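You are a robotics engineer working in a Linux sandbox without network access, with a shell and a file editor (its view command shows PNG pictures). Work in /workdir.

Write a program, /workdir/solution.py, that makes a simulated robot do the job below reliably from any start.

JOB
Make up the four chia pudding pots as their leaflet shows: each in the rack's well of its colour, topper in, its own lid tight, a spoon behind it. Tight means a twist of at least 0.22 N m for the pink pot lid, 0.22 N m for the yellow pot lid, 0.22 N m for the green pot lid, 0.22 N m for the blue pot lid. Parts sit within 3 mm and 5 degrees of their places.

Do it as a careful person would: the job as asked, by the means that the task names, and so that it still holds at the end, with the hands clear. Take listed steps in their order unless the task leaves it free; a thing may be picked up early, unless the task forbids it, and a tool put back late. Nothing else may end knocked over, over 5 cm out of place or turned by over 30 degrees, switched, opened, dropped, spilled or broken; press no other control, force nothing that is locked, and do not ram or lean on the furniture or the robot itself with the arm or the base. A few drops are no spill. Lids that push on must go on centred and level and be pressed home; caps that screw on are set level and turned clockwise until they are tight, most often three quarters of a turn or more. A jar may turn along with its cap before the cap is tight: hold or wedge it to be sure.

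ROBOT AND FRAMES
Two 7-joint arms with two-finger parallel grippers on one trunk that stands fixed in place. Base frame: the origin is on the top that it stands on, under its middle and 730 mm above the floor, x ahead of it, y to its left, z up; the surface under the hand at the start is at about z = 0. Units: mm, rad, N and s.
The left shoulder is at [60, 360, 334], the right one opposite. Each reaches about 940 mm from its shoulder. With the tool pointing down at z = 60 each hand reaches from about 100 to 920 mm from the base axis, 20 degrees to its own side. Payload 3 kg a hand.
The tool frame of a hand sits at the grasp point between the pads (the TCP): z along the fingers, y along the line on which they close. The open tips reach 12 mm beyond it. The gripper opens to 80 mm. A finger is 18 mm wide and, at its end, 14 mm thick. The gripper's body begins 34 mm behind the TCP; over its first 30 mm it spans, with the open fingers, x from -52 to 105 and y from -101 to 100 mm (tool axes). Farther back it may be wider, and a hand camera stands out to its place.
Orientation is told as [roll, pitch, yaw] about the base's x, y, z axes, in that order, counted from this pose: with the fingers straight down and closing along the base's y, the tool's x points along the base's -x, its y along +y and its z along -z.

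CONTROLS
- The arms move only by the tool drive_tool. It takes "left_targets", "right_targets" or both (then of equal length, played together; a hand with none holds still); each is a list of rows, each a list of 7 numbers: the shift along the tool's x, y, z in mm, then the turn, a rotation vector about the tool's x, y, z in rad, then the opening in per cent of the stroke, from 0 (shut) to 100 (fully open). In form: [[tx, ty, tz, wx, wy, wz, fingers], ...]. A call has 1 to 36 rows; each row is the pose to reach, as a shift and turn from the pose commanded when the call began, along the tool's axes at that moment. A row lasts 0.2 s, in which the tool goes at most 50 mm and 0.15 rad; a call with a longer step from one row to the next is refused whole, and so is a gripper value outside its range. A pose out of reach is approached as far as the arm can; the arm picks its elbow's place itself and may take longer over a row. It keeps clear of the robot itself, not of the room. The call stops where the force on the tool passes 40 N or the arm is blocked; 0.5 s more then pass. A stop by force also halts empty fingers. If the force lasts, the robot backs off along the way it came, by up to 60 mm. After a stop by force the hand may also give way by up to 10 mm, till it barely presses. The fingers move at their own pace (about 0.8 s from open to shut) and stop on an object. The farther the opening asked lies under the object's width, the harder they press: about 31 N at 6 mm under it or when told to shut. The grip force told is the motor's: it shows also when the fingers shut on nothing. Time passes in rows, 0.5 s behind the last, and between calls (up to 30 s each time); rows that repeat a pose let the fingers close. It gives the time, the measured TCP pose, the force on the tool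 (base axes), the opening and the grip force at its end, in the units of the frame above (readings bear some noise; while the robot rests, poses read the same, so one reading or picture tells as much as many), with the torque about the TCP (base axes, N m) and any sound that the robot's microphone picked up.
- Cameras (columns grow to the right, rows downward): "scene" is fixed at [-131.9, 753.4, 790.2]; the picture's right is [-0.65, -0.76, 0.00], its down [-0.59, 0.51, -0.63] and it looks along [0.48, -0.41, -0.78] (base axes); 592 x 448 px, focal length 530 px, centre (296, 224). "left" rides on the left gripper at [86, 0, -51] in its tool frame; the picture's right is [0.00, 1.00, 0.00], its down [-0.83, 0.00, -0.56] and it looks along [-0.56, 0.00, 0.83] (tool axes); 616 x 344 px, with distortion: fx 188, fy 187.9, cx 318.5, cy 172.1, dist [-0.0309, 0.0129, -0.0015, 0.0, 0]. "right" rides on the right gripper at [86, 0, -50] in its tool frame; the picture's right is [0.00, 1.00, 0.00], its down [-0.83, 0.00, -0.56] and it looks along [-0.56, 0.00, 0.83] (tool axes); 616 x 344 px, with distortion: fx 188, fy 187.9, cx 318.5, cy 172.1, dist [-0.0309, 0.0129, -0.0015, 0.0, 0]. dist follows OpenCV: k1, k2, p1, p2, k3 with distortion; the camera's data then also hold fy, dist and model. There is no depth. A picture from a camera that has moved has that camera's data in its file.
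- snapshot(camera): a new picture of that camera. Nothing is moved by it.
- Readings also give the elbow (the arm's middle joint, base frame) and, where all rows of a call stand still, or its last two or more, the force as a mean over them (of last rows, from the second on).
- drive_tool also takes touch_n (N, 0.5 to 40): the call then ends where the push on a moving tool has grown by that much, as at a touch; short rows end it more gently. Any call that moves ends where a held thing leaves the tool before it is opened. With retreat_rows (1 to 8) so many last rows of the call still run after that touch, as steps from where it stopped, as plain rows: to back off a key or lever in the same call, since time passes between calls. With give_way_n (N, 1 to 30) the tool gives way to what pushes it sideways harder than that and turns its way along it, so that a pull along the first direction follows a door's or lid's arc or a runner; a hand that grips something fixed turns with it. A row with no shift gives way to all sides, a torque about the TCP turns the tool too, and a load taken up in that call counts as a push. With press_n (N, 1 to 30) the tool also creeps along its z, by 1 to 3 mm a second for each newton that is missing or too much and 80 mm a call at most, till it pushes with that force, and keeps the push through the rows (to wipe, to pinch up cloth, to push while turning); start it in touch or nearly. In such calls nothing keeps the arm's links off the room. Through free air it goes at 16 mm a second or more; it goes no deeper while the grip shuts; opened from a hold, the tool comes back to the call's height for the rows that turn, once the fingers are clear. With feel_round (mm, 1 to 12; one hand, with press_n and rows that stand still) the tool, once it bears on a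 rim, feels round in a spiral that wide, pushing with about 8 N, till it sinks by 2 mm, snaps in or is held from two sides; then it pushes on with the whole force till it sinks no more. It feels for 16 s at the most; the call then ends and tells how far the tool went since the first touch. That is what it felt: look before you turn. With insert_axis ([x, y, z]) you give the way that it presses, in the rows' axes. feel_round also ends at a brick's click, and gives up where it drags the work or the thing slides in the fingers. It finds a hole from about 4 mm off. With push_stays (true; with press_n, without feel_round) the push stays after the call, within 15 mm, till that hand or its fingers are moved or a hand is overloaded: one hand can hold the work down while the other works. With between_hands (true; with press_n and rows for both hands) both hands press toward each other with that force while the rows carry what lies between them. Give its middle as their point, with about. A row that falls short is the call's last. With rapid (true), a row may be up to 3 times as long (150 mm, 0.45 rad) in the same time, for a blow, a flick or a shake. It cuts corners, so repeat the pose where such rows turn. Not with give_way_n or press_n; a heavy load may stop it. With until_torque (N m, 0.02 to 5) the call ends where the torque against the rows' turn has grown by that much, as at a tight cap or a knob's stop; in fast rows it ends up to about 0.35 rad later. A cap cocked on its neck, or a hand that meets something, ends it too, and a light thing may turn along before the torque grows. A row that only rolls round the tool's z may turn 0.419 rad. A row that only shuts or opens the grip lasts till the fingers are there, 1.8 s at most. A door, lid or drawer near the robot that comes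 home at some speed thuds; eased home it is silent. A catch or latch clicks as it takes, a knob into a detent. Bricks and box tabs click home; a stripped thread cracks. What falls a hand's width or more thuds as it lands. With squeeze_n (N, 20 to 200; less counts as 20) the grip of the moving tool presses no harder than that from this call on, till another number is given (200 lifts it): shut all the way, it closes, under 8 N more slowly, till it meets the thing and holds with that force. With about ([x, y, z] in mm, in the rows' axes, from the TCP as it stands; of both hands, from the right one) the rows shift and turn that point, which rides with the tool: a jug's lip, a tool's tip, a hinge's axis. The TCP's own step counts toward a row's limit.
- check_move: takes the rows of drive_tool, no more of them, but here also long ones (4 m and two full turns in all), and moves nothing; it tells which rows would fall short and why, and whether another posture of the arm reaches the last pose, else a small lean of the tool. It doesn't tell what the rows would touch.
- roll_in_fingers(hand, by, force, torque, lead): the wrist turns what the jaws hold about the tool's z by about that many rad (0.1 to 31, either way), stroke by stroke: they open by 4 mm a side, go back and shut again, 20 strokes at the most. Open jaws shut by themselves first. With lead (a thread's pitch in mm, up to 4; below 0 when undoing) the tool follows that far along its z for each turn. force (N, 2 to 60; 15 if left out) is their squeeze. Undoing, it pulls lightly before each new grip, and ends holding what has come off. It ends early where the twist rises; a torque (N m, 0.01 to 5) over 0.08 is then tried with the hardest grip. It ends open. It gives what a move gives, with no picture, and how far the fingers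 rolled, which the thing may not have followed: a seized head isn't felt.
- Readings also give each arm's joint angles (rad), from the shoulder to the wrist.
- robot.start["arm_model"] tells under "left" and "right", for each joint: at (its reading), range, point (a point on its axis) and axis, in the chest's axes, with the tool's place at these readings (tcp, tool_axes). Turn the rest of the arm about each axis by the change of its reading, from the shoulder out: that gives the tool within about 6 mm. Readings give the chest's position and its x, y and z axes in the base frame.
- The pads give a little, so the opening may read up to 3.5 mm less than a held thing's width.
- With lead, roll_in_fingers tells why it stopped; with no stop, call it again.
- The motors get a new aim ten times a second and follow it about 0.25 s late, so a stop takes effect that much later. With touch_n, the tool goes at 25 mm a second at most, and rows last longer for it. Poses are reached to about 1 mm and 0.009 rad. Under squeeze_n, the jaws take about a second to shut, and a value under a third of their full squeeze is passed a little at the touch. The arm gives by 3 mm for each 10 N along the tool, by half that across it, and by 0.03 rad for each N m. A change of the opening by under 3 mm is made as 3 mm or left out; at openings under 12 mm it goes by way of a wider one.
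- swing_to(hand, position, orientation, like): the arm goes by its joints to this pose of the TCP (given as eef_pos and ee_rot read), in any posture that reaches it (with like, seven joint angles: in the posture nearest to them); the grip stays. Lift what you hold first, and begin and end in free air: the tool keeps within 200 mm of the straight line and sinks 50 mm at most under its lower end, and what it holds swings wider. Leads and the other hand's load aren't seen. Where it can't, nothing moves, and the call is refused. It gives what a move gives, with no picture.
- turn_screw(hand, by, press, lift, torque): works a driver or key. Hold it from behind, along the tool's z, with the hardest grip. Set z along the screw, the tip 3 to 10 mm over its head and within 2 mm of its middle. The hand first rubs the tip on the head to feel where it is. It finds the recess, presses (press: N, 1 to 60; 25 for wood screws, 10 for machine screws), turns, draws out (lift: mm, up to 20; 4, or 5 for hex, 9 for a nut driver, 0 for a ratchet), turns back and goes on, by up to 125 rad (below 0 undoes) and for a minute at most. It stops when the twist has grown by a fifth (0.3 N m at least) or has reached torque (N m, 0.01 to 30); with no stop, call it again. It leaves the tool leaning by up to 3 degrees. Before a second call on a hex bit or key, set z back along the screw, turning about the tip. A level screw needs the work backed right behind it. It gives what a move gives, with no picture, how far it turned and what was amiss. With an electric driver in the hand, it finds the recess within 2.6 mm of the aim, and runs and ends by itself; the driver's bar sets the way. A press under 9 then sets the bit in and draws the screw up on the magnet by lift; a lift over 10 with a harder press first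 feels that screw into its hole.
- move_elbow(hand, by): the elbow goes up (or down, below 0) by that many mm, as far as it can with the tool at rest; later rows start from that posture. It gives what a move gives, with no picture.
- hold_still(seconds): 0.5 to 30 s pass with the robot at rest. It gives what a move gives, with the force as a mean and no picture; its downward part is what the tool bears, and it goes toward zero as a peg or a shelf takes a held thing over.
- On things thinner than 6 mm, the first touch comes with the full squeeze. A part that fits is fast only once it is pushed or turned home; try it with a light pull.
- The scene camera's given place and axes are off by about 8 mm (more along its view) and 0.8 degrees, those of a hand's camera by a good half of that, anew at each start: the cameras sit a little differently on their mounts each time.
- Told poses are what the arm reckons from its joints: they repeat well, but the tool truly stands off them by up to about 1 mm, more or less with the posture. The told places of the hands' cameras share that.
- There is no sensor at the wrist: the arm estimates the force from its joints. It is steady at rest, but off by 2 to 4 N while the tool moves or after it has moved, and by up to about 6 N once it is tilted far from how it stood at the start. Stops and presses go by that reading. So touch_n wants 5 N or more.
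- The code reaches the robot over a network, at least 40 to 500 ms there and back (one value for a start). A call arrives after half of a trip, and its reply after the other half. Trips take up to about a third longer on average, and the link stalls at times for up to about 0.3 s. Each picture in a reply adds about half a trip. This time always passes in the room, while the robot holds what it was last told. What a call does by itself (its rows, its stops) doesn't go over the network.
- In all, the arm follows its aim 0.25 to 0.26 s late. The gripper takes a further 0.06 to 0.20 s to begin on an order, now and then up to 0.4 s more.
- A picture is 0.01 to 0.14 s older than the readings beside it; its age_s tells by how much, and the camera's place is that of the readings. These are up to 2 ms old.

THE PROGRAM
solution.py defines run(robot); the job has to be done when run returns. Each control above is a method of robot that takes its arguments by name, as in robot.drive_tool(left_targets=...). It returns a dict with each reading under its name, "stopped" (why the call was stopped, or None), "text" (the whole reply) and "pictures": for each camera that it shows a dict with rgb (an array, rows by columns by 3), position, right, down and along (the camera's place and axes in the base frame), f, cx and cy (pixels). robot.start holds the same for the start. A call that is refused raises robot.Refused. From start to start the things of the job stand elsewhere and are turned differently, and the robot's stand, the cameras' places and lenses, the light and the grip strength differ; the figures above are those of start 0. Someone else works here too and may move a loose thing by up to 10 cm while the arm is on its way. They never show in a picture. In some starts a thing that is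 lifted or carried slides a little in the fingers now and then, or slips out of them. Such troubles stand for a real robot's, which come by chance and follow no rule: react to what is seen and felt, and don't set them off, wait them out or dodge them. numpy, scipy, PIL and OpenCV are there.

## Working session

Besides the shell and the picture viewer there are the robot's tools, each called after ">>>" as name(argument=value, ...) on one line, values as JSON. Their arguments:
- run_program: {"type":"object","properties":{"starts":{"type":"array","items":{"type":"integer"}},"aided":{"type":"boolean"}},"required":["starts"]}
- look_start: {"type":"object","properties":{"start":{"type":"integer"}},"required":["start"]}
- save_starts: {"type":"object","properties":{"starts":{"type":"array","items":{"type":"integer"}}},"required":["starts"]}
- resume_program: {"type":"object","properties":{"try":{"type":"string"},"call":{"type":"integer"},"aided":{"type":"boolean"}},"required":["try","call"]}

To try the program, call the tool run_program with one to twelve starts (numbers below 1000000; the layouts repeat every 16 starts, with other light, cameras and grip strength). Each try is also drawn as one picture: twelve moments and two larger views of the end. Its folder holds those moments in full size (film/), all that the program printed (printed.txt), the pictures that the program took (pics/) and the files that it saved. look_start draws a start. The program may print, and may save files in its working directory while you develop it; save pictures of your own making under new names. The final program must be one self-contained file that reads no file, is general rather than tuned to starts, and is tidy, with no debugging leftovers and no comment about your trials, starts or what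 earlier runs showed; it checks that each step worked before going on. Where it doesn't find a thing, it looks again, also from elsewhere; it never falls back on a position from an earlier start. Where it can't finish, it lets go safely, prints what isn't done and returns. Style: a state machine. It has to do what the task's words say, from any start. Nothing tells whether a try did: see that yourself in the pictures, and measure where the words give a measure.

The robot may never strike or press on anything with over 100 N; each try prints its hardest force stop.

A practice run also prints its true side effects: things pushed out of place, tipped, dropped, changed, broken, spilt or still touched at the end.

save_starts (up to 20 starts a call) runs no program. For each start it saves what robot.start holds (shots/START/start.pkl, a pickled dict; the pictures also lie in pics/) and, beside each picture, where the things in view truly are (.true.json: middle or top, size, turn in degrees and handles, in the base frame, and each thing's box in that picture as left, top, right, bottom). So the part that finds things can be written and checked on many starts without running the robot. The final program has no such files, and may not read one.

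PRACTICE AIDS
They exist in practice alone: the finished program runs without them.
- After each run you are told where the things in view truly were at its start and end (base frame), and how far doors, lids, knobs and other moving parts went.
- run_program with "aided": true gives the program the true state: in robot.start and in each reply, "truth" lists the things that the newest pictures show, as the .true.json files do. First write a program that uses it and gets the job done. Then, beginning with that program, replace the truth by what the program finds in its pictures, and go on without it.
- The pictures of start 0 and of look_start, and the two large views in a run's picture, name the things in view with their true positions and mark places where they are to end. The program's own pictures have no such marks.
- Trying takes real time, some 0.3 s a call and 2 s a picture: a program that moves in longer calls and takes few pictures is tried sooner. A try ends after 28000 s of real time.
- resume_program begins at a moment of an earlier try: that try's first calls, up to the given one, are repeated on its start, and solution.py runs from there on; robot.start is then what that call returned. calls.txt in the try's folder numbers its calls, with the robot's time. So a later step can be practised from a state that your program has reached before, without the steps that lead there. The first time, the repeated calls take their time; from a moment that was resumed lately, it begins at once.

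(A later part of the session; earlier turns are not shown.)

```bash
cd /workdir && cat src/d_shapes.py
```

```text
# ---------------------------------------------------------------------------------------------
# The things of the job. A shape's origin is the middle of its foot.
# ---------------------------------------------------------------------------------------------

COLOURS = ("pink", "yellow", "green", "blue")
TOPPING = {"pink": "strawberry", "yellow": "granola", "green": "strawberry", "blue": "granola"}

RACK_DEPTH, RACK_LENGTH, DECK_TOP, RAIL_TOP, RAIL_FRONT = 102.0, 340.0, 20.0, 40.0, 31.0
WELL_X, WELL_PITCH, WELL_RADIUS, WELL_FLOOR = -15.0, 86.0, 27.2, 5.2
HOLE_X, HOLE_RADIUS = 41.0, 4.1
POT_RADIUS, POT_HEIGHT, BAND_FOOT, BAND_TOP = 27.1, 78.0, 29.3, 51.4
TOPPER_RADIUS, TOPPER_HEIGHT, TOPPER_RIM, TOPPING_TOP = 26.0, 25.5, 25.2, 18.0
PLUG_RADIUS, PLUG_HEIGHT, TOPPING_RADIUS = 22.0, 12.7, 23.5
LID_RADIUS, LID_HEIGHT, LID_TOP_RADIUS, LID_WINDOW = 29.45, 27.5, 28.65, 21.65
THREAD_TURN, THREAD_DEPTH = rad(450), 5.0
COMB_LENGTH, COMB_FLOOR, RIDGE_X, RIDGE_TOP, RIDGE_WIDTH = 180.0, 3.5, 30.7, 20.0, 6.0
SPOON_LENGTH, HANDLE_RADIUS, BOWL_LENGTH, BOWL_WIDTH = 120.0, 3.95, 36.5, 24.0
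SPOON_PITCH, SPOON_FOOT, SPOON_REST = 46.0, -45.0, 19.5


def spokes(count):
    angles = (np.arange(count) + 0.5) * math.tau / count
    return np.stack([np.cos(angles), np.sin(angles), np.zeros(count)], -1)


def circle(centre, radius, inward, cue, count=72):
    """A level circle whose cue lies 'inside', 'outside', 'above' or 'below' it."""
    out = spokes(count)
    sides = {"inside": -out, "outside": out, "above": out * 0 + UP, "below": out * 0 - UP}
    return Edge(centre + radius * out, np.cross(UP, out), sides[inward], cue)


def segment(start, end, inward, cue, spacing=3.0):
    count = max(2, int(norm(end - start) / spacing))
    points = start + np.linspace(0.06, 0.94, count)[:, None] * (end - start)
    return Edge(points, np.tile(unit(end - start), (count, 1)), np.tile(inward, (count, 1)), cue)


def facing(edge, eye):
    """For a circle about the z axis: the cosine at which the wall under each point faces the eye."""
    sight = (eye - edge.points)[:, :2]
    out = edge.points[:, :2] / np.linalg.norm(edge.points[:, :2], axis=1, keepdims=True)
    return (sight * out).sum(1) / np.linalg.norm(sight, axis=1)


def flanks(radius, foot, top, eye, cue):
    """The two lines that bound a cylinder about the z axis, as the eye sees it."""
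    away = norm(eye[:2])
    if away < radius + 0.25 * abs(eye[2] - top):
        return []
    outs = [heading(math.atan2(eye[1], eye[0]) + side * math.acos(radius / away)) for side in (-1, 1)]
    return [segment(radius * out + foot * UP, radius * out + top * UP, -out, cue, 1.5) for out in outs]


def brim(radius, z, outward, eye, cue):
    """What the upper (outward 1) or lower (-1) edge of a cylinder about the z axis adds to its outline."""
    in_view = (eye[2] - z) * outward > 0
    ring = circle(z * UP, radius, "inside" if in_view else "below" if outward > 0 else "above", cue)
    return ring.where(facing(ring, eye) < -0.1 if in_view else facing(ring, eye) > 0.15)


def seen_through(edge, eye, centre, radius):
    """The part of an edge for which the line of sight passes through a level disc."""
    passing = edge.points + (eye - edge.points) * (centre[2] - edge.points[:, 2:]) / (eye[2] - edge.points[:, 2:])
    return edge.where(np.linalg.norm(passing - centre, axis=1) < radius)


def hollow(centre, radius, floor, top, eye, cue):
    """The outline of what can be seen of a round hollow's floor."""
    return [seen_through(circle(at_height(centre, z), radius, "inside", cue, 48), eye, at_height(centre, other),
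                         radius - 1.5) for z, other in ((top, floor), (floor, top))]


def block_outline(front, back, half_length, top, eye, cue, sides):
    """A block's outline against the table: the foot of each side in view, else its top edge."""
    edges = []
    walls = {"f": (vec(front, -half_length, 0), vec(front, half_length, 0), vec(-1, 0, 0)),
             "b": (vec(back, -half_length, 0), vec(back, half_length, 0), vec(1, 0, 0)),
             "l": (vec(front, half_length, 0), vec(back, half_length, 0), vec(0, 1, 0)),
             "r": (vec(front, -half_length, 0), vec(back, -half_length, 0), vec(0, -1, 0))}
    for start, end, out in (walls[side] for side in sides):
        beyond = (eye - start) @ out / max(eye[2], 1)
        if beyond > 0.25:
            edges.append(segment(start, end, UP, cue, 4))
        elif beyond < -0.02:
            edges.append(segment(start + top * UP, end + top * UP, -out, cue, 4))
    return edges


def hidden(points, eye, foot, radius, height):
    """Which of some points an upright cylinder hides from an eye above it."""
    start, sight = points - foot, eye - points
    nearest = -(start * sight)[:, :2].sum(1) / (sight[:, :2] ** 2).sum(1)
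    share = np.clip(nearest, np.maximum(-start[:, 2], 0) / sight[:, 2], (height - start[:, 2]) / sight[:, 2])
    return (share >= 0) & (np.linalg.norm((start + share[:, None] * sight)[:, :2], axis=1) < radius)


def from_rectangle(x, y, depth, length):
    return np.maximum(np.abs(x) - depth / 2, np.abs(y) - length / 2)


@dataclass
class Block:
    """Room that is taken, from the table up to a top: a rectangle, grown by a radius."""
    place: np.ndarray
    top: float
    radius: float = 0.0
    half: tuple = (0.0, 0.0)
    yaw: float = 0.0

    def distance(self, points):
        c, s = math.cos(self.yaw), math.sin(self.yaw)
        x, y = points[..., 0] - self.place[0], points[..., 1] - self.place[1]
        x, y = np.abs(c * x + s * y) - self.half[0], np.abs(c * y - s * x) - self.half[1]
        beside = np.hypot(np.maximum(x, 0), np.maximum(y, 0)) + np.minimum(np.maximum(x, y), 0) - self.radius
        above = points[..., 2] - self.top
        return np.hypot(np.maximum(beside, 0), np.maximum(above, 0)) + np.minimum(np.maximum(beside, above), 0)


class Shape:
    """A thing with a pose.

    outline(eye) gives its edges as seen from a point in its own frame. template(x, y) gives, for
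    the coarse search over its turns, (cue, height, distance outside the area that shows the cue at
    that height). Twins are the turns that the template does not tell apart.
    """
    turns, twins, radius = (0.0,), (0.0,), 0.0
    spread, least_support = vec(4, 4, 0, 0, 0, 0), 0.4

    def __init__(self, name):
        self.name, self.place, self.axes = name, np.zeros(3), np.eye(3)

    @property
    def yaw(self):
        return yaw_of(self.axes)

    def point(self, local):
        return self.place + local @ self.axes.T

    def take(self, fit):
        self.place, self.axes = fit.place, fit.axes

    def matches(self, pictures, fit):
        """Whether what has this shape's outline in a fitted pose is also of its kind."""
        return True


class Patch(Shape):
    """A round patch of one colour, whatever it belongs to."""

    def template(self, x, y):
        return [(self.name, 0.0, (np.hypot(x, y) - LID_RADIUS) / 6)]


class Part(Shape):
    """A thing to be put in place.

    It reads a width between the pads and is held with the fingertips so far over its foot. On the
    way down its foot is guided from the height of entry on, and comes to rest at that of its seat.
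    Where it lies astray, any way up, it shows by its patches and is taken at a hold on its axis.
    From a small tilt it settles on its foot by itself.
    """
    height = width = tips = entry = seat = 0.0
    tolerance, rests, holds, settles = 5.0, (0,), (20.0, 25.0), rad(28)
    play, leeway = vec(3, 1.5, 3, 0, 0.04, 0), vec(2, 2, 4, 0.03, 0.03, 0)

    def __init__(self, name, kind):
        super().__init__(name)
        self.kind, self.patches, self.moves, self.astray = kind, [kind], 0, False

    @property
    def middle(self):
        return self.point(self.height / 2 * UP)

    @property
    def upside_down(self):
        return tilt_of(self.axes) > rad(120)

    def extent(self, tilt):
        """How far it reaches above and below its middle when it is tilted."""
        return self.height / 2 * abs(math.cos(tilt)) + self.radius * abs(math.sin(tilt))

    def resting(self, spot, tilt, yaw):
        """Its pose when it rests over a spot, tilted toward a yaw."""
        axes = rot_z(yaw) @ rot_y(tilt)
        return spot + self.extent(tilt) * UP - self.height / 2 * axes[:, 2], axes

    def rest_on(self, seat):
        self.astray = seat.tilt > self.settles
        self.place, self.axes = self.resting(seat.place, seat.tilt * self.astray, seat.yaw or 0)

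    def body(self):
        """Points on its surface, in its own frame."""
        return np.vstack([self.radius * spokes(20) + z * UP for z in np.linspace(0, self.height, 4)])

    def blocks(self):
        tilt = tilt_of(self.axes)
        corner = self.radius * abs(math.cos(tilt))
        return [Block(self.middle, self.middle[2] + self.extent(tilt), corner,
                      (self.height / 2 * math.sin(tilt), self.radius - corner), yaw_of(self.axes, 2))]

    def is_at(self, fit):
        return fit is not None and norm(fit.place - self.place) < 5 and fit.tilt < rad(5)


class Pot(Part):
    radius, height, width = POT_RADIUS, POT_HEIGHT, 53.5
    tips, entry, seat, tolerance = 50.0, DECK_TOP, 6.0, 9.0
    holds, settles = (60.0, 39.0), rad(10)

    def outline(self, eye):
        cue = "rose" if self.kind == "pink" else self.kind  # the pudding's brown bleeds into the pink band
        arcs = [circle(z * UP, POT_RADIUS, side, cue, 96) for z, side in ((BAND_FOOT, "above"), (BAND_TOP, "below"))]
        sides = flanks(POT_RADIUS, BAND_FOOT, BAND_TOP, eye, cue) if self.astray else []
        return [arc.where(facing(arc, eye) > 0.25) for arc in arcs] + sides

    def matches(self, pictures, fit):
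        """The end with the pudding is redder than the empty neck."""
        if not self.astray or fit.tilt < rad(30):
            return True
        ends = [fit.place + np.vstack([12 * spokes(8) + z * UP for z in heights]) @ fit.axes.T
                for heights in ((8, 12, 16), (66, 70, 74))]
        pudding, neck = (np.concatenate([p.sample(p.chroma()[..., 0], end) for p in pictures]) for end in ends)
        return min(len(pudding), len(neck)) > 10 and np.median(pudding) > np.median(neck)

    def template(self, x, y):
        outside = np.hypot(x, y) - POT_RADIUS
        return [(self.kind, BAND_FOOT, outside), (self.kind, BAND_TOP, -outside)]


class Topper(Part):
    radius, height, width = TOPPER_RADIUS, TOPPER_HEIGHT, 50.5
    tips, entry, seat = 14.0, 84.0, 71.3

    def __init__(self, name, kind):
        super().__init__(name, kind)
        self.patches = ["grey", "red" if kind == "strawberry" else "brown"]

    def shows_topping(self, eye):
        return eye[2] - TOPPING_TOP > 0.5 * norm(eye[:2])

    def outline(self, eye):
        if not self.astray:
            return [circle(TOPPER_HEIGHT * UP, TOPPER_RIM, "inside", "ridge")]
        edges = [brim(TOPPER_RADIUS, TOPPER_HEIGHT, 1, eye, "white"), brim(PLUG_RADIUS, 0, -1, eye, "white"),
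                 *flanks(TOPPER_RADIUS, PLUG_HEIGHT, TOPPER_HEIGHT, eye, "white")]
        if self.shows_topping(eye):
            edges += hollow(0 * UP, TOPPING_RADIUS, TOPPING_TOP, TOPPER_HEIGHT, eye, self.patches[1])
        return edges

    def matches(self, pictures, fit):
        """It shows its topping, or else its white wall."""
        points = fit.place + (np.vstack([5 * spokes(12), 10 * spokes(12)]) + TOPPING_TOP * UP) @ fit.axes.T
        from_above = [p for p in pictures if not self.astray or self.shows_topping((p.eye - fit.place) @ fit.axes)]
        cue = self.patches[bool(from_above)]
        shown = np.concatenate([p.sample(p.shade(cue), points) for p in from_above or pictures])
        return len(shown) > 0 and shown.mean() > 0.5

    def template(self, x, y):
        return [(cue, TOPPER_HEIGHT, np.abs(np.hypot(x, y) - TOPPER_RIM) - 2) for cue in ("light", "grey")]


class Lid(Part):
    radius, height, width = LID_RADIUS, LID_HEIGHT, 58.4
    tips, entry, seat, tolerance = 6.0, 97.0, 77.0, 4.0

    def outline(self, eye):
        window = circle(LID_HEIGHT * UP, LID_WINDOW, "outside", self.kind, 48)
        if eye[2] - LID_HEIGHT < 0.2 * norm(eye[:2]):
            window = seen_through(window, eye, 0 * UP, LID_RADIUS - 4)
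        return [brim(LID_RADIUS, 0, -1, eye, self.kind), brim(LID_TOP_RADIUS, LID_HEIGHT, 1, eye, self.kind),
                window, *flanks(LID_RADIUS, 0, LID_HEIGHT - 2, eye, self.kind)]

    def matches(self, pictures, fit):
        """It fits no better the other way up."""
        if self.astray or fit.place[2] > 1:
            return True
        flipped = fit_shape(self.outline, pictures, fit.place + LID_HEIGHT * UP, rot_y(math.pi), self.spread)
        return fit.support >= flipped.support

    def template(self, x, y):
        r = np.hypot(x, y)
        return [(self.kind, 0.0, r - LID_RADIUS), (self.kind, LID_HEIGHT, r - LID_TOP_RADIUS),
                (self.kind, LID_HEIGHT, LID_WINDOW - r)]


class Spoon(Part):
    """Its z runs from the handle's end to the bowl, and its hollow faces its -x. In the rail it has no slot."""
    radius, height, width = BOWL_WIDTH / 2, SPOON_LENGTH, 6.9
    entry, seat, tolerance, rests = RAIL_TOP, 29.0, 4.0, (0, 8, 16, 24)
    spread, play = vec(2, 2, 0, 0, 0, 0), vec(0.2, 1.5, 2, 0.02, 0, 0)
    leeway, least_support = vec(2, 2, 4, 0.06, 0.06, 0), 0.55

    def __init__(self, slot):
        super().__init__("spoon", "spoon")
        self.slot = slot

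    def stand(self, foot, axes):
        self.slot, self.place, self.axes = None, foot, rot_z(yaw_of(axes))

    def outline(self, eye):
        bowl = spokes(40)
        out = np.stack([0 * bowl[:, 0], bowl[:, 1], bowl[:, 0]], -1)
        size = vec(0, BOWL_WIDTH, BOWL_LENGTH) / 2
        rim = Edge((SPOON_LENGTH - size[2]) * UP + out * size, np.cross(vec(1, 0, 0), out) * size / 15, -out, "any")
        end = circle(0 * UP, HANDLE_RADIUS - 1, "above", "any", 48)
        edges = [*flanks(HANDLE_RADIUS, -3, SPOON_LENGTH - BOWL_LENGTH - 4, eye, "any"), rim.where(bowl[:, 0] > -0.8),
                 end.where(facing(end, eye) * np.sign(eye[2]) > 0.6)]
        return [edge.where(edge.points[:, 2] >= (RAIL_TOP - Pot.seat) * (self.slot is None)) for edge in edges]

    def body(self):
        return np.array([(0, y, z) for z in np.linspace(0, SPOON_LENGTH, 13) for y in (-4, 4)])

    def blocks(self):
        return [Block(point, point[2] + 4, self.radius if z > SPOON_LENGTH - BOWL_LENGTH else HANDLE_RADIUS)
                for z in np.linspace(4, SPOON_LENGTH - 8, 8) for point in [self.point(z * UP)]]


class Rack(Shape):
    """Its x points from the wells to the spoons' rail, its y to the pink end."""
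    turns = np.radians(np.arange(-30, 31, 3))
    spread = vec(8, 8, 0, 0, 0, 0.03)

    def __init__(self):
        super().__init__("rack")
        self.stacks, self.spoons = ({colour: [] for colour in COLOURS} for _ in range(2))

    @staticmethod
    def well(colour):
        return vec(WELL_X, WELL_PITCH * (1.5 - COLOURS.index(colour)), WELL_FLOOR)

    def filling(self, shape, colour):
        """What is in the well, from the pot upward, or in the hole into which a kind of part goes."""
        return (self.spoons if shape is Spoon else self.stacks)[colour]

    def inside(self, colours=COLOURS):
        return [part for colour in colours for part in self.stacks[colour] + self.spoons[colour]]

    def hole(self, colour):
        return vec(HOLE_X, self.well(colour)[1], RAIL_TOP)

    def seat(self, part, colour):
        """Where a part's foot comes to rest, in the rack's frame."""
        return at_height(self.hole(colour) if isinstance(part, Spoon) else self.well(colour), part.seat)

    def take(self, fit):
        turn = fit.axes @ self.axes.T
        self.place, self.axes = at_height(fit.place, 0), fit.axes
        for colour in COLOURS:
            for part in self.inside([colour]):
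                part.place, part.axes = at_height(self.point(self.seat(part, colour)), part.place[2]), turn @ part.axes

    def outline_round(self, focus, radius):
        """The outline function of a part of the rack only."""
        def outline(eye):
            return [edge.where(np.linalg.norm((edge.points - focus)[:, :2], axis=1) < radius)
                    for edge in self.outline(eye)]
        return outline

    def outline(self, eye):
        edges = block_outline(-RACK_DEPTH / 2, RAIL_FRONT, RACK_LENGTH / 2, DECK_TOP, eye, "white", "flr")
        edges += block_outline(RAIL_FRONT, RACK_DEPTH / 2, RACK_LENGTH / 2, RAIL_TOP, eye, "white", "blr")
        edges += [circle(self.hole(colour), HOLE_RADIUS, "outside", "white", 16) for colour in COLOURS]
        for colour in (c for c in COLOURS if not self.stacks[c]):
            edges += hollow(self.well(colour), WELL_RADIUS, WELL_FLOOR, DECK_TOP, eye, colour)
        for colour, parts in self.stacks.items():
            for part in parts[:2 if len(parts) == 2 else 1]:
                seat = self.seat(part, colour)
                edges += [edge.moved(seat) for edge in part.outline(eye - seat)]
        for colour, part in ((colour, part) for colour in COLOURS for part in self.stacks[colour]):
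            body = self.seat(part, colour) - THREAD_DEPTH * UP, part.radius - 1.5, part.height + THREAD_DEPTH
            edges = [edge.where(~hidden(edge.points, eye, *body)) for edge in edges]
        return edges

    def template(self, x, y):
        parts = [("grey", DECK_TOP, from_rectangle(x, y, RACK_DEPTH, RACK_LENGTH))]
        for colour in COLOURS:
            z = WELL_FLOOR + BAND_FOOT if self.stacks[colour] else (WELL_FLOOR + DECK_TOP) / 2
            parts.append((colour, z, np.hypot(x - WELL_X, y - self.well(colour)[1]) - WELL_RADIUS + 2))
        return parts

    def blocks(self):
        rail = (RACK_DEPTH / 2 - RAIL_FRONT) / 2
        return [Block(self.place, DECK_TOP, 0, (RACK_DEPTH / 2, RACK_LENGTH / 2), self.yaw),
                Block(self.point(vec(RAIL_FRONT + rail, 0, 0)), RAIL_TOP, 0, (rail, RACK_LENGTH / 2), self.yaw)]


class Comb(Shape):
    """The spoons lie across its two ridges, their bowls toward its x."""
    turns = np.radians(np.arange(-45, 46, 3))
    spread = vec(6, 6, 0, 0, 0, 0.05)

    def __init__(self):
        super().__init__("spoon comb")
        self.spoons = [Spoon(slot) for slot in range(4)]

    def take(self, fit):
        super().take(fit)
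        for spoon in self.spoons:
            spoon.place = self.point(vec(SPOON_FOOT, SPOON_PITCH * (1.5 - spoon.slot), SPOON_REST))
            spoon.axes = self.axes @ rot_y(math.pi / 2)

    @staticmethod
    def from_handles(y):
        return np.abs(np.abs(np.abs(y) - SPOON_PITCH) - SPOON_PITCH / 2) - HANDLE_RADIUS

    def outline(self, eye):
        edges = block_outline(RIDGE_WIDTH - RIDGE_X, RIDGE_X - RIDGE_WIDTH, COMB_LENGTH / 2, COMB_FLOOR, eye, "slate", "lr")
        for middle in (-RIDGE_X, RIDGE_X):
            for side in (-1, 1):
                x = middle + side * RIDGE_WIDTH / 2
                edge = segment(vec(x, -COMB_LENGTH / 2, RIDGE_TOP), vec(x, COMB_LENGTH / 2, RIDGE_TOP), vec(-side, 0, 0), "white")
                edges.append(edge.where(self.from_handles(edge.points[:, 1]) > 5))
        return edges

    def template(self, x, y):
        return [("slate", RIDGE_TOP / 2, from_rectangle(x, y, 2 * RIDGE_X + RIDGE_WIDTH, COMB_LENGTH)),
                ("brown", SPOON_REST, np.where(np.abs(x) < RIDGE_X, self.from_handles(y), np.inf))]

    def blocks(self):
        return [Block(self.point(vec(side * RIDGE_X, 0, 0)), RIDGE_TOP, 0,
                      (RIDGE_WIDTH / 2, COMB_LENGTH / 2), self.yaw) for side in (-1, 1)]
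```

```bash
cd /workdir && cat src/e_room.py
```

```text
# ---------------------------------------------------------------------------------------------
# The room, and poses of the hand in it
# ---------------------------------------------------------------------------------------------

VOXEL, VOXEL_ORIGIN, VOXEL_COUNTS = 10.0, vec(-100, -700, 5), (95, 160, 40)
CLUTTER_TOP, OVERHANGS_FROM = 310.0, 650.0
YAWS = np.radians(np.arange(0, 360, 10))
LEANS = np.radians([0, 8, 16, 24, 32, 40, 48, 55])
HEIGHTS = (130, 160, 190, 220, 250, 295, 340)
LANES = (None, 400, 330, 480)
LIFT, HOVER, ABOVE = 30.0, 65.0, 45.0
FULL_POT_TOP, AMPLE, EASY = 100.0, 14.0, 25.0
STEADY_LEAN = rad(50)  # beyond this a round part tends to swing in the fingers
SPOON_LEAN, SPOON_GRIP = rad(36), 59.0
TURNING_LEANS, STRAY_LEANS = LEANS[:5], sorted([*LEANS, *np.radians([-12, -24, -35])], key=abs)
MOST_LEAN, SHALLOW, PALM, TABLE_GAP = rad(70), 8.0, -33.0, 1.0


def box_points(*spans):
    """Points on the faces of a box, given by its spans along x, y and z."""
    ticks = [np.linspace(low, high, math.ceil((high - low) / 13) + 1) for low, high in spans]
    grid = np.stack(np.meshgrid(*ticks, indexing="ij"), -1)
    on_face = np.ones(grid.shape[:3], bool)
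    on_face[1:-1, 1:-1, 1:-1] = False
    return grid[on_face]


HAND_BODY = np.vstack([box_points((-20, 20), (-101, 101), (-108, -35)), box_points((-26, 26), (-60, 60), (-108, -64)),
                       box_points((-52, -30), (-17, 17), (-82, -46)), box_points((20, 75), (-12, 12), (-100, -72)),
                       box_points((75, 113), (-15, 15), (-83, -50)),
                       *(46 * spokes(16) + z * UP for z in range(-240, -114, 25))])
FINGER = np.array([(x, y, z) for x in (-10, 0, 10) for joint in FINGER_PARTS for y, z in joint + ((22, -14),)])


@lru_cache
def hand_points(opening):
    finger = FINGER + (0, opening / 2, 0)
    return np.vstack([HAND_BODY, finger, finger * (1, -1, 1)])


def tip_drop(lean):
    """How far the lowest corner of a fingertip lies under the TCP."""
    return 12 * math.cos(lean) + 9 * abs(math.sin(lean))


@dataclass
class Seat:
    """Where a part is to rest, how high over that it is brought, what it is put onto, and which way it is to lie."""
    place: np.ndarray
    rise: float = LIFT
    near: tuple = ()
    tilt: float = 0.0
    yaw: float = None


class Room:
    """What stands on the table: the robot's own bases, the things of the job, and other clutter."""

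    def __init__(self, arms):
        self.rack, self.comb, self.parts, self.barred = Rack(), Comb(), [], []
        self.kit = [*(Lid(f"{colour} lid", colour) for colour in COLOURS),
                    *(Pot(f"{colour} pot", colour) for colour in COLOURS),
                    *(Topper(f"{TOPPING[colour]} topper", TOPPING[colour]) for colour in COLOURS)]
        self.bases = [Block(np.zeros(3), 1000, 60)]
        for arm in arms:
            self.bases += [Block(at_height(arm.shoulder, 0), top, radius) for top, radius in ((155, 86), (400, 60))]
        self.clutter = VOXEL_ORIGIN[2] + VOXEL * np.indices(VOXEL_COUNTS)[2] - CLUTTER_TOP

    def blocks(self, ignore=()):
        shapes = (shape for shape in (self.rack, self.comb, *self.parts) if shape not in ignore)
        return self.bases + [block for shape in shapes for block in shape.blocks()]

    def seat_for(self, part, colour):
        near = self.rack.filling(type(part), colour)
        return Seat(self.rack.point(self.rack.seat(part, colour)), part.entry - part.seat + ABOVE, near)

    def later(self, part=None):
        """The room with four full pots in the rack, and without the parts that go in before a given one."""
        room = copy.copy(self)
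        room.bases = self.bases + [Block(self.rack.point(self.rack.well(c)), FULL_POT_TOP, LID_RADIUS) for c in COLOURS]
        gone = {Pot: Pot, Topper: (Pot, Topper), Lid: Part}.get(type(part), ())
        room.parts = [other for other in self.parts if not isinstance(other, gone)]
        return room

    def bare_spots(self, arms):
        """Places on the table, between things that stand on it and so not beyond its edge, the roomiest first."""
        known = np.array([thing.place[:2] for thing in (self.rack, self.comb, *self.parts, *self.bases)])
        spots = np.array(list(product(*(np.arange(low, high, 30) for low, high in zip(known.min(0), known.max(0))), [1])))
        spots = spots[Delaunay(known).find_simplex(spots[:, :2]) >= 0]
        room = [block.distance(spots) for block in self.blocks()] + [self.from_clutter(spots)]
        room += [np.linalg.norm((spots - arm.shoulder)[:, :2], axis=1) - 200 for arm in arms]
        room = np.min(room, axis=0)
        chosen = []
        for k in np.argsort(-room):
            if room[k] > LID_RADIUS + 15 and all(norm(spots[k] - other) > 50 for other in chosen):
                chosen.append(at_height(spots[k], 0))
        return chosen[:16]

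    def carve(self, pictures):
        """Take as clutter the room that no picture sees through to the bare table.

        Over a bare spot all is taken to be free, except by the wall, from which things may jut out.
        """
        voxels = VOXEL_ORIGIN + VOXEL * np.moveaxis(np.indices(VOXEL_COUNTS), 0, -1)
        low = voxels[:, :, :int(CLUTTER_TOP / VOXEL)]
        free = np.zeros(low.shape[:3], bool)
        for picture in pictures:
            for part in self.parts:
                picture.hide(part.point(part.body()))
            table = cv2.erode(picture.shade("brown") * picture.clear, np.ones((3, 3)))
            free |= look_up(table, picture.project(low)) > 0.5
        taken = np.zeros(VOXEL_COUNTS, bool)
        taken[:, :, :low.shape[2]] = np.logical_and.accumulate(~free, axis=2) | (~free & (low[..., 0] > OVERHANGS_FROM))
        taken[:, :, low.shape[2]:] = voxels[:, :, low.shape[2]:, 0] > OVERHANGS_FROM
        for block in self.blocks():
            taken[block.distance(voxels[:, :, 0]) < 25] = False
        outside, inside = ndimage.distance_transform_edt(~taken), ndimage.distance_transform_edt(taken)
        self.clutter = VOXEL * np.where(taken, 0.5 - inside, outside - 0.5)

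    def from_clutter(self, points):
        cells = np.moveaxis((points - VOXEL_ORIGIN) / VOXEL, -1, 0)
        return ndimage.map_coordinates(self.clutter, cells, order=1, mode="nearest")

    def clearance(self, points, ignore=()):
        """The least distance from some points to what is known to stand about, if it is under the ample one."""
        points = points.reshape(-1, 3)
        points = points[np.argsort(points[:, 2])]
        least, lows, highs = min(AMPLE, points[0, 2] + 8), np.minimum.accumulate(points), np.maximum.accumulate(points)
        for block in self.blocks(ignore):
            count = np.searchsorted(points[:, 2], block.top + AMPLE)
            reach = block.radius + math.hypot(*block.half) + AMPLE
            if count and all(lows[count - 1, k] - reach < block.place[k] < highs[count - 1, k] + reach for k in (0, 1)):
                least = min(least, block.distance(points[:count]).min())
        return least

    def cost(self, arm, places, axes, opening, ignore=(), least_margin=2):
        """How awkward it is for a hand to pass through some places in one orientation."""
        margin = math.inf
        for place in places:
            margin = min(margin, arm.margin(place, axes))
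            if margin < least_margin:
                return math.inf
        cloud = np.array(places)[:, None] + hand_points(opening) @ axes.T
        free = self.clearance(cloud, ignore)
        if free < 1.5 or cloud[..., 2].min() < TABLE_GAP:
            return math.inf
        crowding = np.maximum(18 - self.from_clutter(cloud), 0)
        return (0.2 * max(0.0, 30 - margin) + 0.25 * (AMPLE - free) ** 2
                + 0.5 * crowding.max() + 2 * math.sqrt(crowding.sum() / 12) + 0.3 * arm.intrusion(places[0], axes))

    def route(self, arm, start, point, yaw, lean, load, lane):
        """The least height at which a hand and its load pass all in their way (or infinity), and the poses.

        Where the route begins or ends close to clutter, it only has to draw away from it.
        """
        body = hand_points(arm.opening)[::2]
        if load is not None:
            body = np.vstack([body, load.points()])
        things = [block for block in self.blocks([load and load.part]) if block.top < HEIGHTS[-1]]
        ends = np.array([place + body @ axes.T for place, axes in (start, (point, attitude(yaw, lean)))])
        room_at_ends = self.from_clutter(ends) - 2

        def passes(place, axes):
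            cloud = place + body @ axes.T
            wanted = (room_at_ends + 0.2 * np.linalg.norm((cloud - ends)[..., :2], axis=-1)).min(0)
            return ((self.from_clutter(cloud) > np.minimum(wanted, 12)).all()
                    and all(block.distance(cloud).min() > 20 for block in things))

        for height in HEIGHTS:
            up, across, down = arm.arc(start, point, yaw, lean, height, lane)
            if all(passes(*pose) for pose in across):
                return height, up + across + down
        return math.inf, up + across + down

    def way_to(self, arm, point, yaw, lean, load=None, before=(), after=()):
        """A route that the arm can follow between some poses before and after it, or None. Loads go low."""
        routes = [self.route(arm, before[-1] if before else arm.pose, point, yaw, lean, load, lane) for lane in LANES]
        routes.sort(key=lambda route: route[0] if load else route[0] == math.inf)
        return next((way for _, way in routes if arm.can_follow(before, way, after)), None)


@dataclass
class Load:
    """A part in a hand: its pose in the tool's axes, and its tilt toward the hand's yaw when it is put down."""
    part: Part
    place: np.ndarray
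    axes: np.ndarray
    tilt: float

    @property
    def lean(self):
        """The hand's lean at which the part can be put down."""
        return wrap(math.atan2(self.axes[0, 2], -self.axes[2, 2]) + self.tilt)

    def points(self):
        return self.place + self.part.body() @ self.axes.T

    def tool_pose(self, spot, yaw):
        axes = attitude(yaw, self.lean)
        return self.part.resting(spot, self.tilt, yaw)[0] - axes @ self.place, axes

    def can_be_let_go(self):
        """Whether it keeps off the palm, and points away to be handed over or meets the table before the hand."""
        point, axes = self.tool_pose(0 * UP, 0)
        lowest = point[2] + (hand_points(FULL_OPENING) @ axes[2]).min()
        suits = self.axes[2, 2] > 0.9 if self.part.upside_down else abs(self.lean) < MOST_LEAN and lowest > TABLE_GAP
        return suits and self.points()[:, 2].min() > PALM


@dataclass
class Grip:
    """A way to take a part. One that does not stand is taken at a hold on its axis, or a little over it."""
    cost: float
    arm: Arm
    part: Part
    yaw: float
    lean: float
    hold: float = None
    raised: float = 0.0
    tilt: float = 0.0

    @property
    def axes(self):
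        return attitude(self.yaw, self.lean)

    @property
    def opening(self):
        return min(self.part.width + 19, FULL_OPENING)

    def places(self):
        """The TCP's places on the way in: where it hovers, over the part, and round it."""
        point = self.part.point((self.hold or self.part.tips + tip_drop(self.lean)) * UP) + self.raised * UP
        return [point + LIFT * UP - HOVER * self.axes[:, 2], point + LIFT * UP, point]

    def load(self, pose=None):
        """The part as it lies in the hand, which is in the planned pose unless another is given."""
        tool_place, tool_axes = pose or (self.places()[-1], self.axes)
        place, axes = self.part.place, self.part.axes
        if self.part.astray:
            axes = rot_z(self.yaw) @ rot_y(math.atan2(axes[:, 2] @ heading(self.yaw), axes[2, 2]))
            place = self.part.point(self.hold * UP) - self.hold * axes[:, 2]
        return Load(self.part, tool_axes.T @ (place - tool_place), tool_axes.T @ axes, self.tilt)

    def lookout(self):
        """Where the hand waits to look: a leaning camera sees a standing pot's band only from the side."""
        aside = 90 if isinstance(self.part, Pot) and not self.hold and self.lean > 0 else 0
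        return self.places()[0] + aside * self.axes[:, 1]

    def likeness(self, point, axes):
        """From 0 to 1, how nearly the hand takes up the room that it does in another pose."""
        apart = 1 - np.abs((self.axes * axes).sum(0)[1:])
        return math.exp(-6 * apart.sum() - (norm(self.places()[-1] - point) / 40) ** 2)


def seat_yaws(room, arm, load, seat):
    """The costs of the yaws at which a load can be lowered to a seat, least first."""
    options = []
    for yaw in YAWS if seat.yaw is None else [seat.yaw + math.pi * (load.tilt < 0)]:
        point, axes = load.tool_pose(seat.place, yaw)
        places = [point + up * UP for up in (0, 20, seat.rise)]
        cost = room.cost(arm, places, axes, load.part.width + 12, [load.part, *seat.near])
        options.append((cost + abs(arm.swivel(point, yaw)), yaw))
    return sorted(option for option in options if option[0] < math.inf)


def leans_for(part):
    return [SPOON_LEAN] if isinstance(part, Spoon) else STRAY_LEANS if part.astray else LEANS


def ways_to_hold(arm, part, lean, tilt):
    """The grips at one lean that suit a part and let the hand put it down at a tilt."""
    if isinstance(part, Spoon):
        return [Grip(0, arm, part, yaw_of(part.axes, 2), lean, SPOON_GRIP, 1.2)]
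    if not part.astray:
        return [Grip(0, arm, part, yaw, lean) for yaw in YAWS]
    grips, slant = [], tilt_of(part.axes)
    holds = [part.height - hold if part.upside_down else hold for hold in part.holds]
    raises = [0.0, SHALLOW] if math.sin(slant) > 0.7 else [0.0]
    for turn, hold, raised, last_tilt in product(YAWS, holds, raises, {tilt, -tilt}):
        skew = abs(math.sin(slant) * math.sin(turn))
        if skew < 0.2:
            cost = 60 * skew + 3 * raised + 6 * holds.index(hold)
            grips.append(Grip(cost, arm, part, yaw_of(part.axes, 2) + turn, lean, hold, raised, last_tilt))
    return [grip for grip in grips if grip.load().can_be_let_go()]


def takes_for(room, arm, part, lean, tilt=0.0):
    """The grips at one lean by which a hand can take a part, best first."""
    grips, ignore = ways_to_hold(arm, part, lean, tilt), [part, room.comb] if isinstance(part, Spoon) else [part]
    for grip in grips:
        grip.cost += 20 * abs(lean) + 10 * (lean > STEADY_LEAN) + abs(arm.swivel(part.place, grip.yaw))
        grip.cost += room.cost(arm, [grip.lookout(), *grip.places()], grip.axes, grip.opening, ignore)
        grip.cost += 40 * sum(grip.likeness(*pose) for pose in room.barred)
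    return sorted((grip for grip in grips if grip.cost < math.inf), key=lambda grip: grip.cost)


def grips_for(room, arms, part, seat):
    """The grips by which a part can be taken and then put on a seat, if there is one, best first."""
    grips = []
    for lean, arm in product(leans_for(part), arms):
        if len(grips) > 3 and 20 * abs(lean) > grips[3].cost:
            break
        seats, takes = [(0, None)], takes_for(room, arm, part, lean, seat.tilt if seat else 0.0)
        for grip in takes[:5] if part.astray else takes[:12:3]:
            if seat and (part.astray or grip is takes[0]):
                seats = seat_yaws(room, arm, grip.load(), seat)
            grips += [replace(grip, cost=grip.cost + cost) for cost, _ in seats[:1]]
        grips.sort(key=lambda grip: grip.cost)
    return grips


def effort(room, arms, part, tilt=0.0):
    """The cost of the best grip for a part, counting all easy grips alike."""
    least = math.inf
    for lean, arm in product(leans_for(part), arms):
        if least > EASY:
            least = min([least] + [grip.cost for grip in takes_for(room, arm, part, lean, tilt)])
    return max(least, EASY)


def hemmed_in(room, arms, part):
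    """Whether a part will be awkward to take when its turn comes, and more so than it is now."""
    then = effort(room.later(part), arms, part)
    return then > EASY and then > effort(room, arms, part) + 4


def spots_for(room, arms, part):
    """Seats on the bare table from which a part will be easy to take when its turn comes."""
    later, moved = room.later(part), copy.copy(part)
    for spot in room.later().bare_spots(arms):
        moved.rest_on(Seat(spot))
        if effort(later, arms, moved) <= EASY:
            yield Seat(spot)


def carrying_costs(room, arms, part, seats):
    """For some seats of one tilt, the least costs at which a part is brought there."""
    takes = [grip for lean, arm in product(leans_for(part), arms)
             for grip in takes_for(room, arm, part, lean, seats[0].tilt)[:4]] if seats else []
    for seat in seats:
        least = math.inf
        for grip in sorted(takes, key=lambda grip: grip.cost):
            if grip.cost < least - 5:
                least = min([least] + [grip.cost + cost for cost, _ in seat_yaws(room, grip.arm, grip.load(), seat)])
        if least < math.inf:
            yield least, seat


def ways_to_stand(room, arms, stray):
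    """Seats with their costs: where a part that lies on its side is stood up, or is laid to be stood up next."""
    rest, moved = copy.copy(room), copy.copy(stray)
    rest.parts = [part for part in room.parts if part is not stray]
    stands = list(islice(spots_for(rest, arms, stray), 8))
    ways = [(cost + 15 * (tilt > 0), seat) for tilt in (0.0, stray.settles)
            for cost, seat in carrying_costs(room, arms, stray, [replace(seat, tilt=tilt) for seat in stands])]
    if all(cost > 3 * EASY for cost, _ in ways):
        beds = [Seat(spot, tilt=math.pi / 2, yaw=yaw) for spot, yaw in product(rest.bare_spots(arms), YAWS[::3])]
        for cost, bed in carrying_costs(room, arms, stray, beds):
            moved.rest_on(bed)
            change = norm(moved.middle - stray.middle) + 80 * norm(moved.axes[:, 2] - stray.axes[:, 2])
            if change > 40 and rest.clearance(moved.point(moved.body())) > 5:
                ways.append((cost + effort(rest, arms, moved, moved.settles) + 40, bed))
    return [way for way in ways if way[0] < math.inf]


def remedies(room, arms, stray):
    """Moves, as (cost, part, seat), that help a part to stand again. Without a seat it goes to the other hand."""
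    ways = [(effort(room, arms, stray), None)] if stray.upside_down else ways_to_stand(room, arms, stray)
    moves = [(cost, stray, seat) for cost, seat in ways]
    for part in room.parts:
        gap = stray.blocks()[0].distance(part.place + UP) - part.radius
        if gap < 25 and not (part.astray or isinstance(part, Spoon) or part in room.rack.inside()):
            seats = list(islice(spots_for(room, arms, part), 3))
            moves += [(cost + gap + 120, part, seat) for cost, seat in carrying_costs(room, arms, part, seats)]
    return sorted(moves, key=lambda move: move[0])


@dataclass
class Sweep:
    """The yaws, from first to last, through which a hand can turn about a point's vertical."""
    cost: float
    arm: Arm
    lean: float
    first: float
    last: float

    @property
    def span(self):
        return abs(self.first - self.last)

    def point(self, tips):
        return tips + tip_drop(self.lean) * UP

    def poses(self, tips):
        return [(self.point(tips), attitude(yaw, self.lean)) for yaw in np.linspace(self.first, self.last, 9)]


def sweeps_for(room, arms, tips, opening, ignore, leans):
    """The free clockwise sweeps of fingers whose tips are at a place, and parts of those."""
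    sweeps = []
    for lean, arm in ((lean, arm) for lean in leans for arm in arms):
        yaws = arm.bearing(tips) + arm.outward * np.arange(*ROLL_RANGE, rad(5))
        places = [tips + (tip_drop(lean) + up) * UP for up in (0, 20, ABOVE)]
        costs = np.array([room.cost(arm, places, attitude(yaw, lean), opening, ignore, 6) for yaw in yaws])
        for run in ndimage.find_objects(ndimage.label(costs < 45)[0]):
            low, high = yaws[run].min(), yaws[run].max()
            sweeps += [Sweep(costs[run].mean(), arm, lean, high - (high - low) * early, low + (high - low) * late)
                       for early, late in ((0, 0), (0.15, 0.15), (0.5, 0), (0, 0.5), (0.35, 0.35))]
    return [sweep for sweep in sweeps if sweep.span > rad(25)]
```

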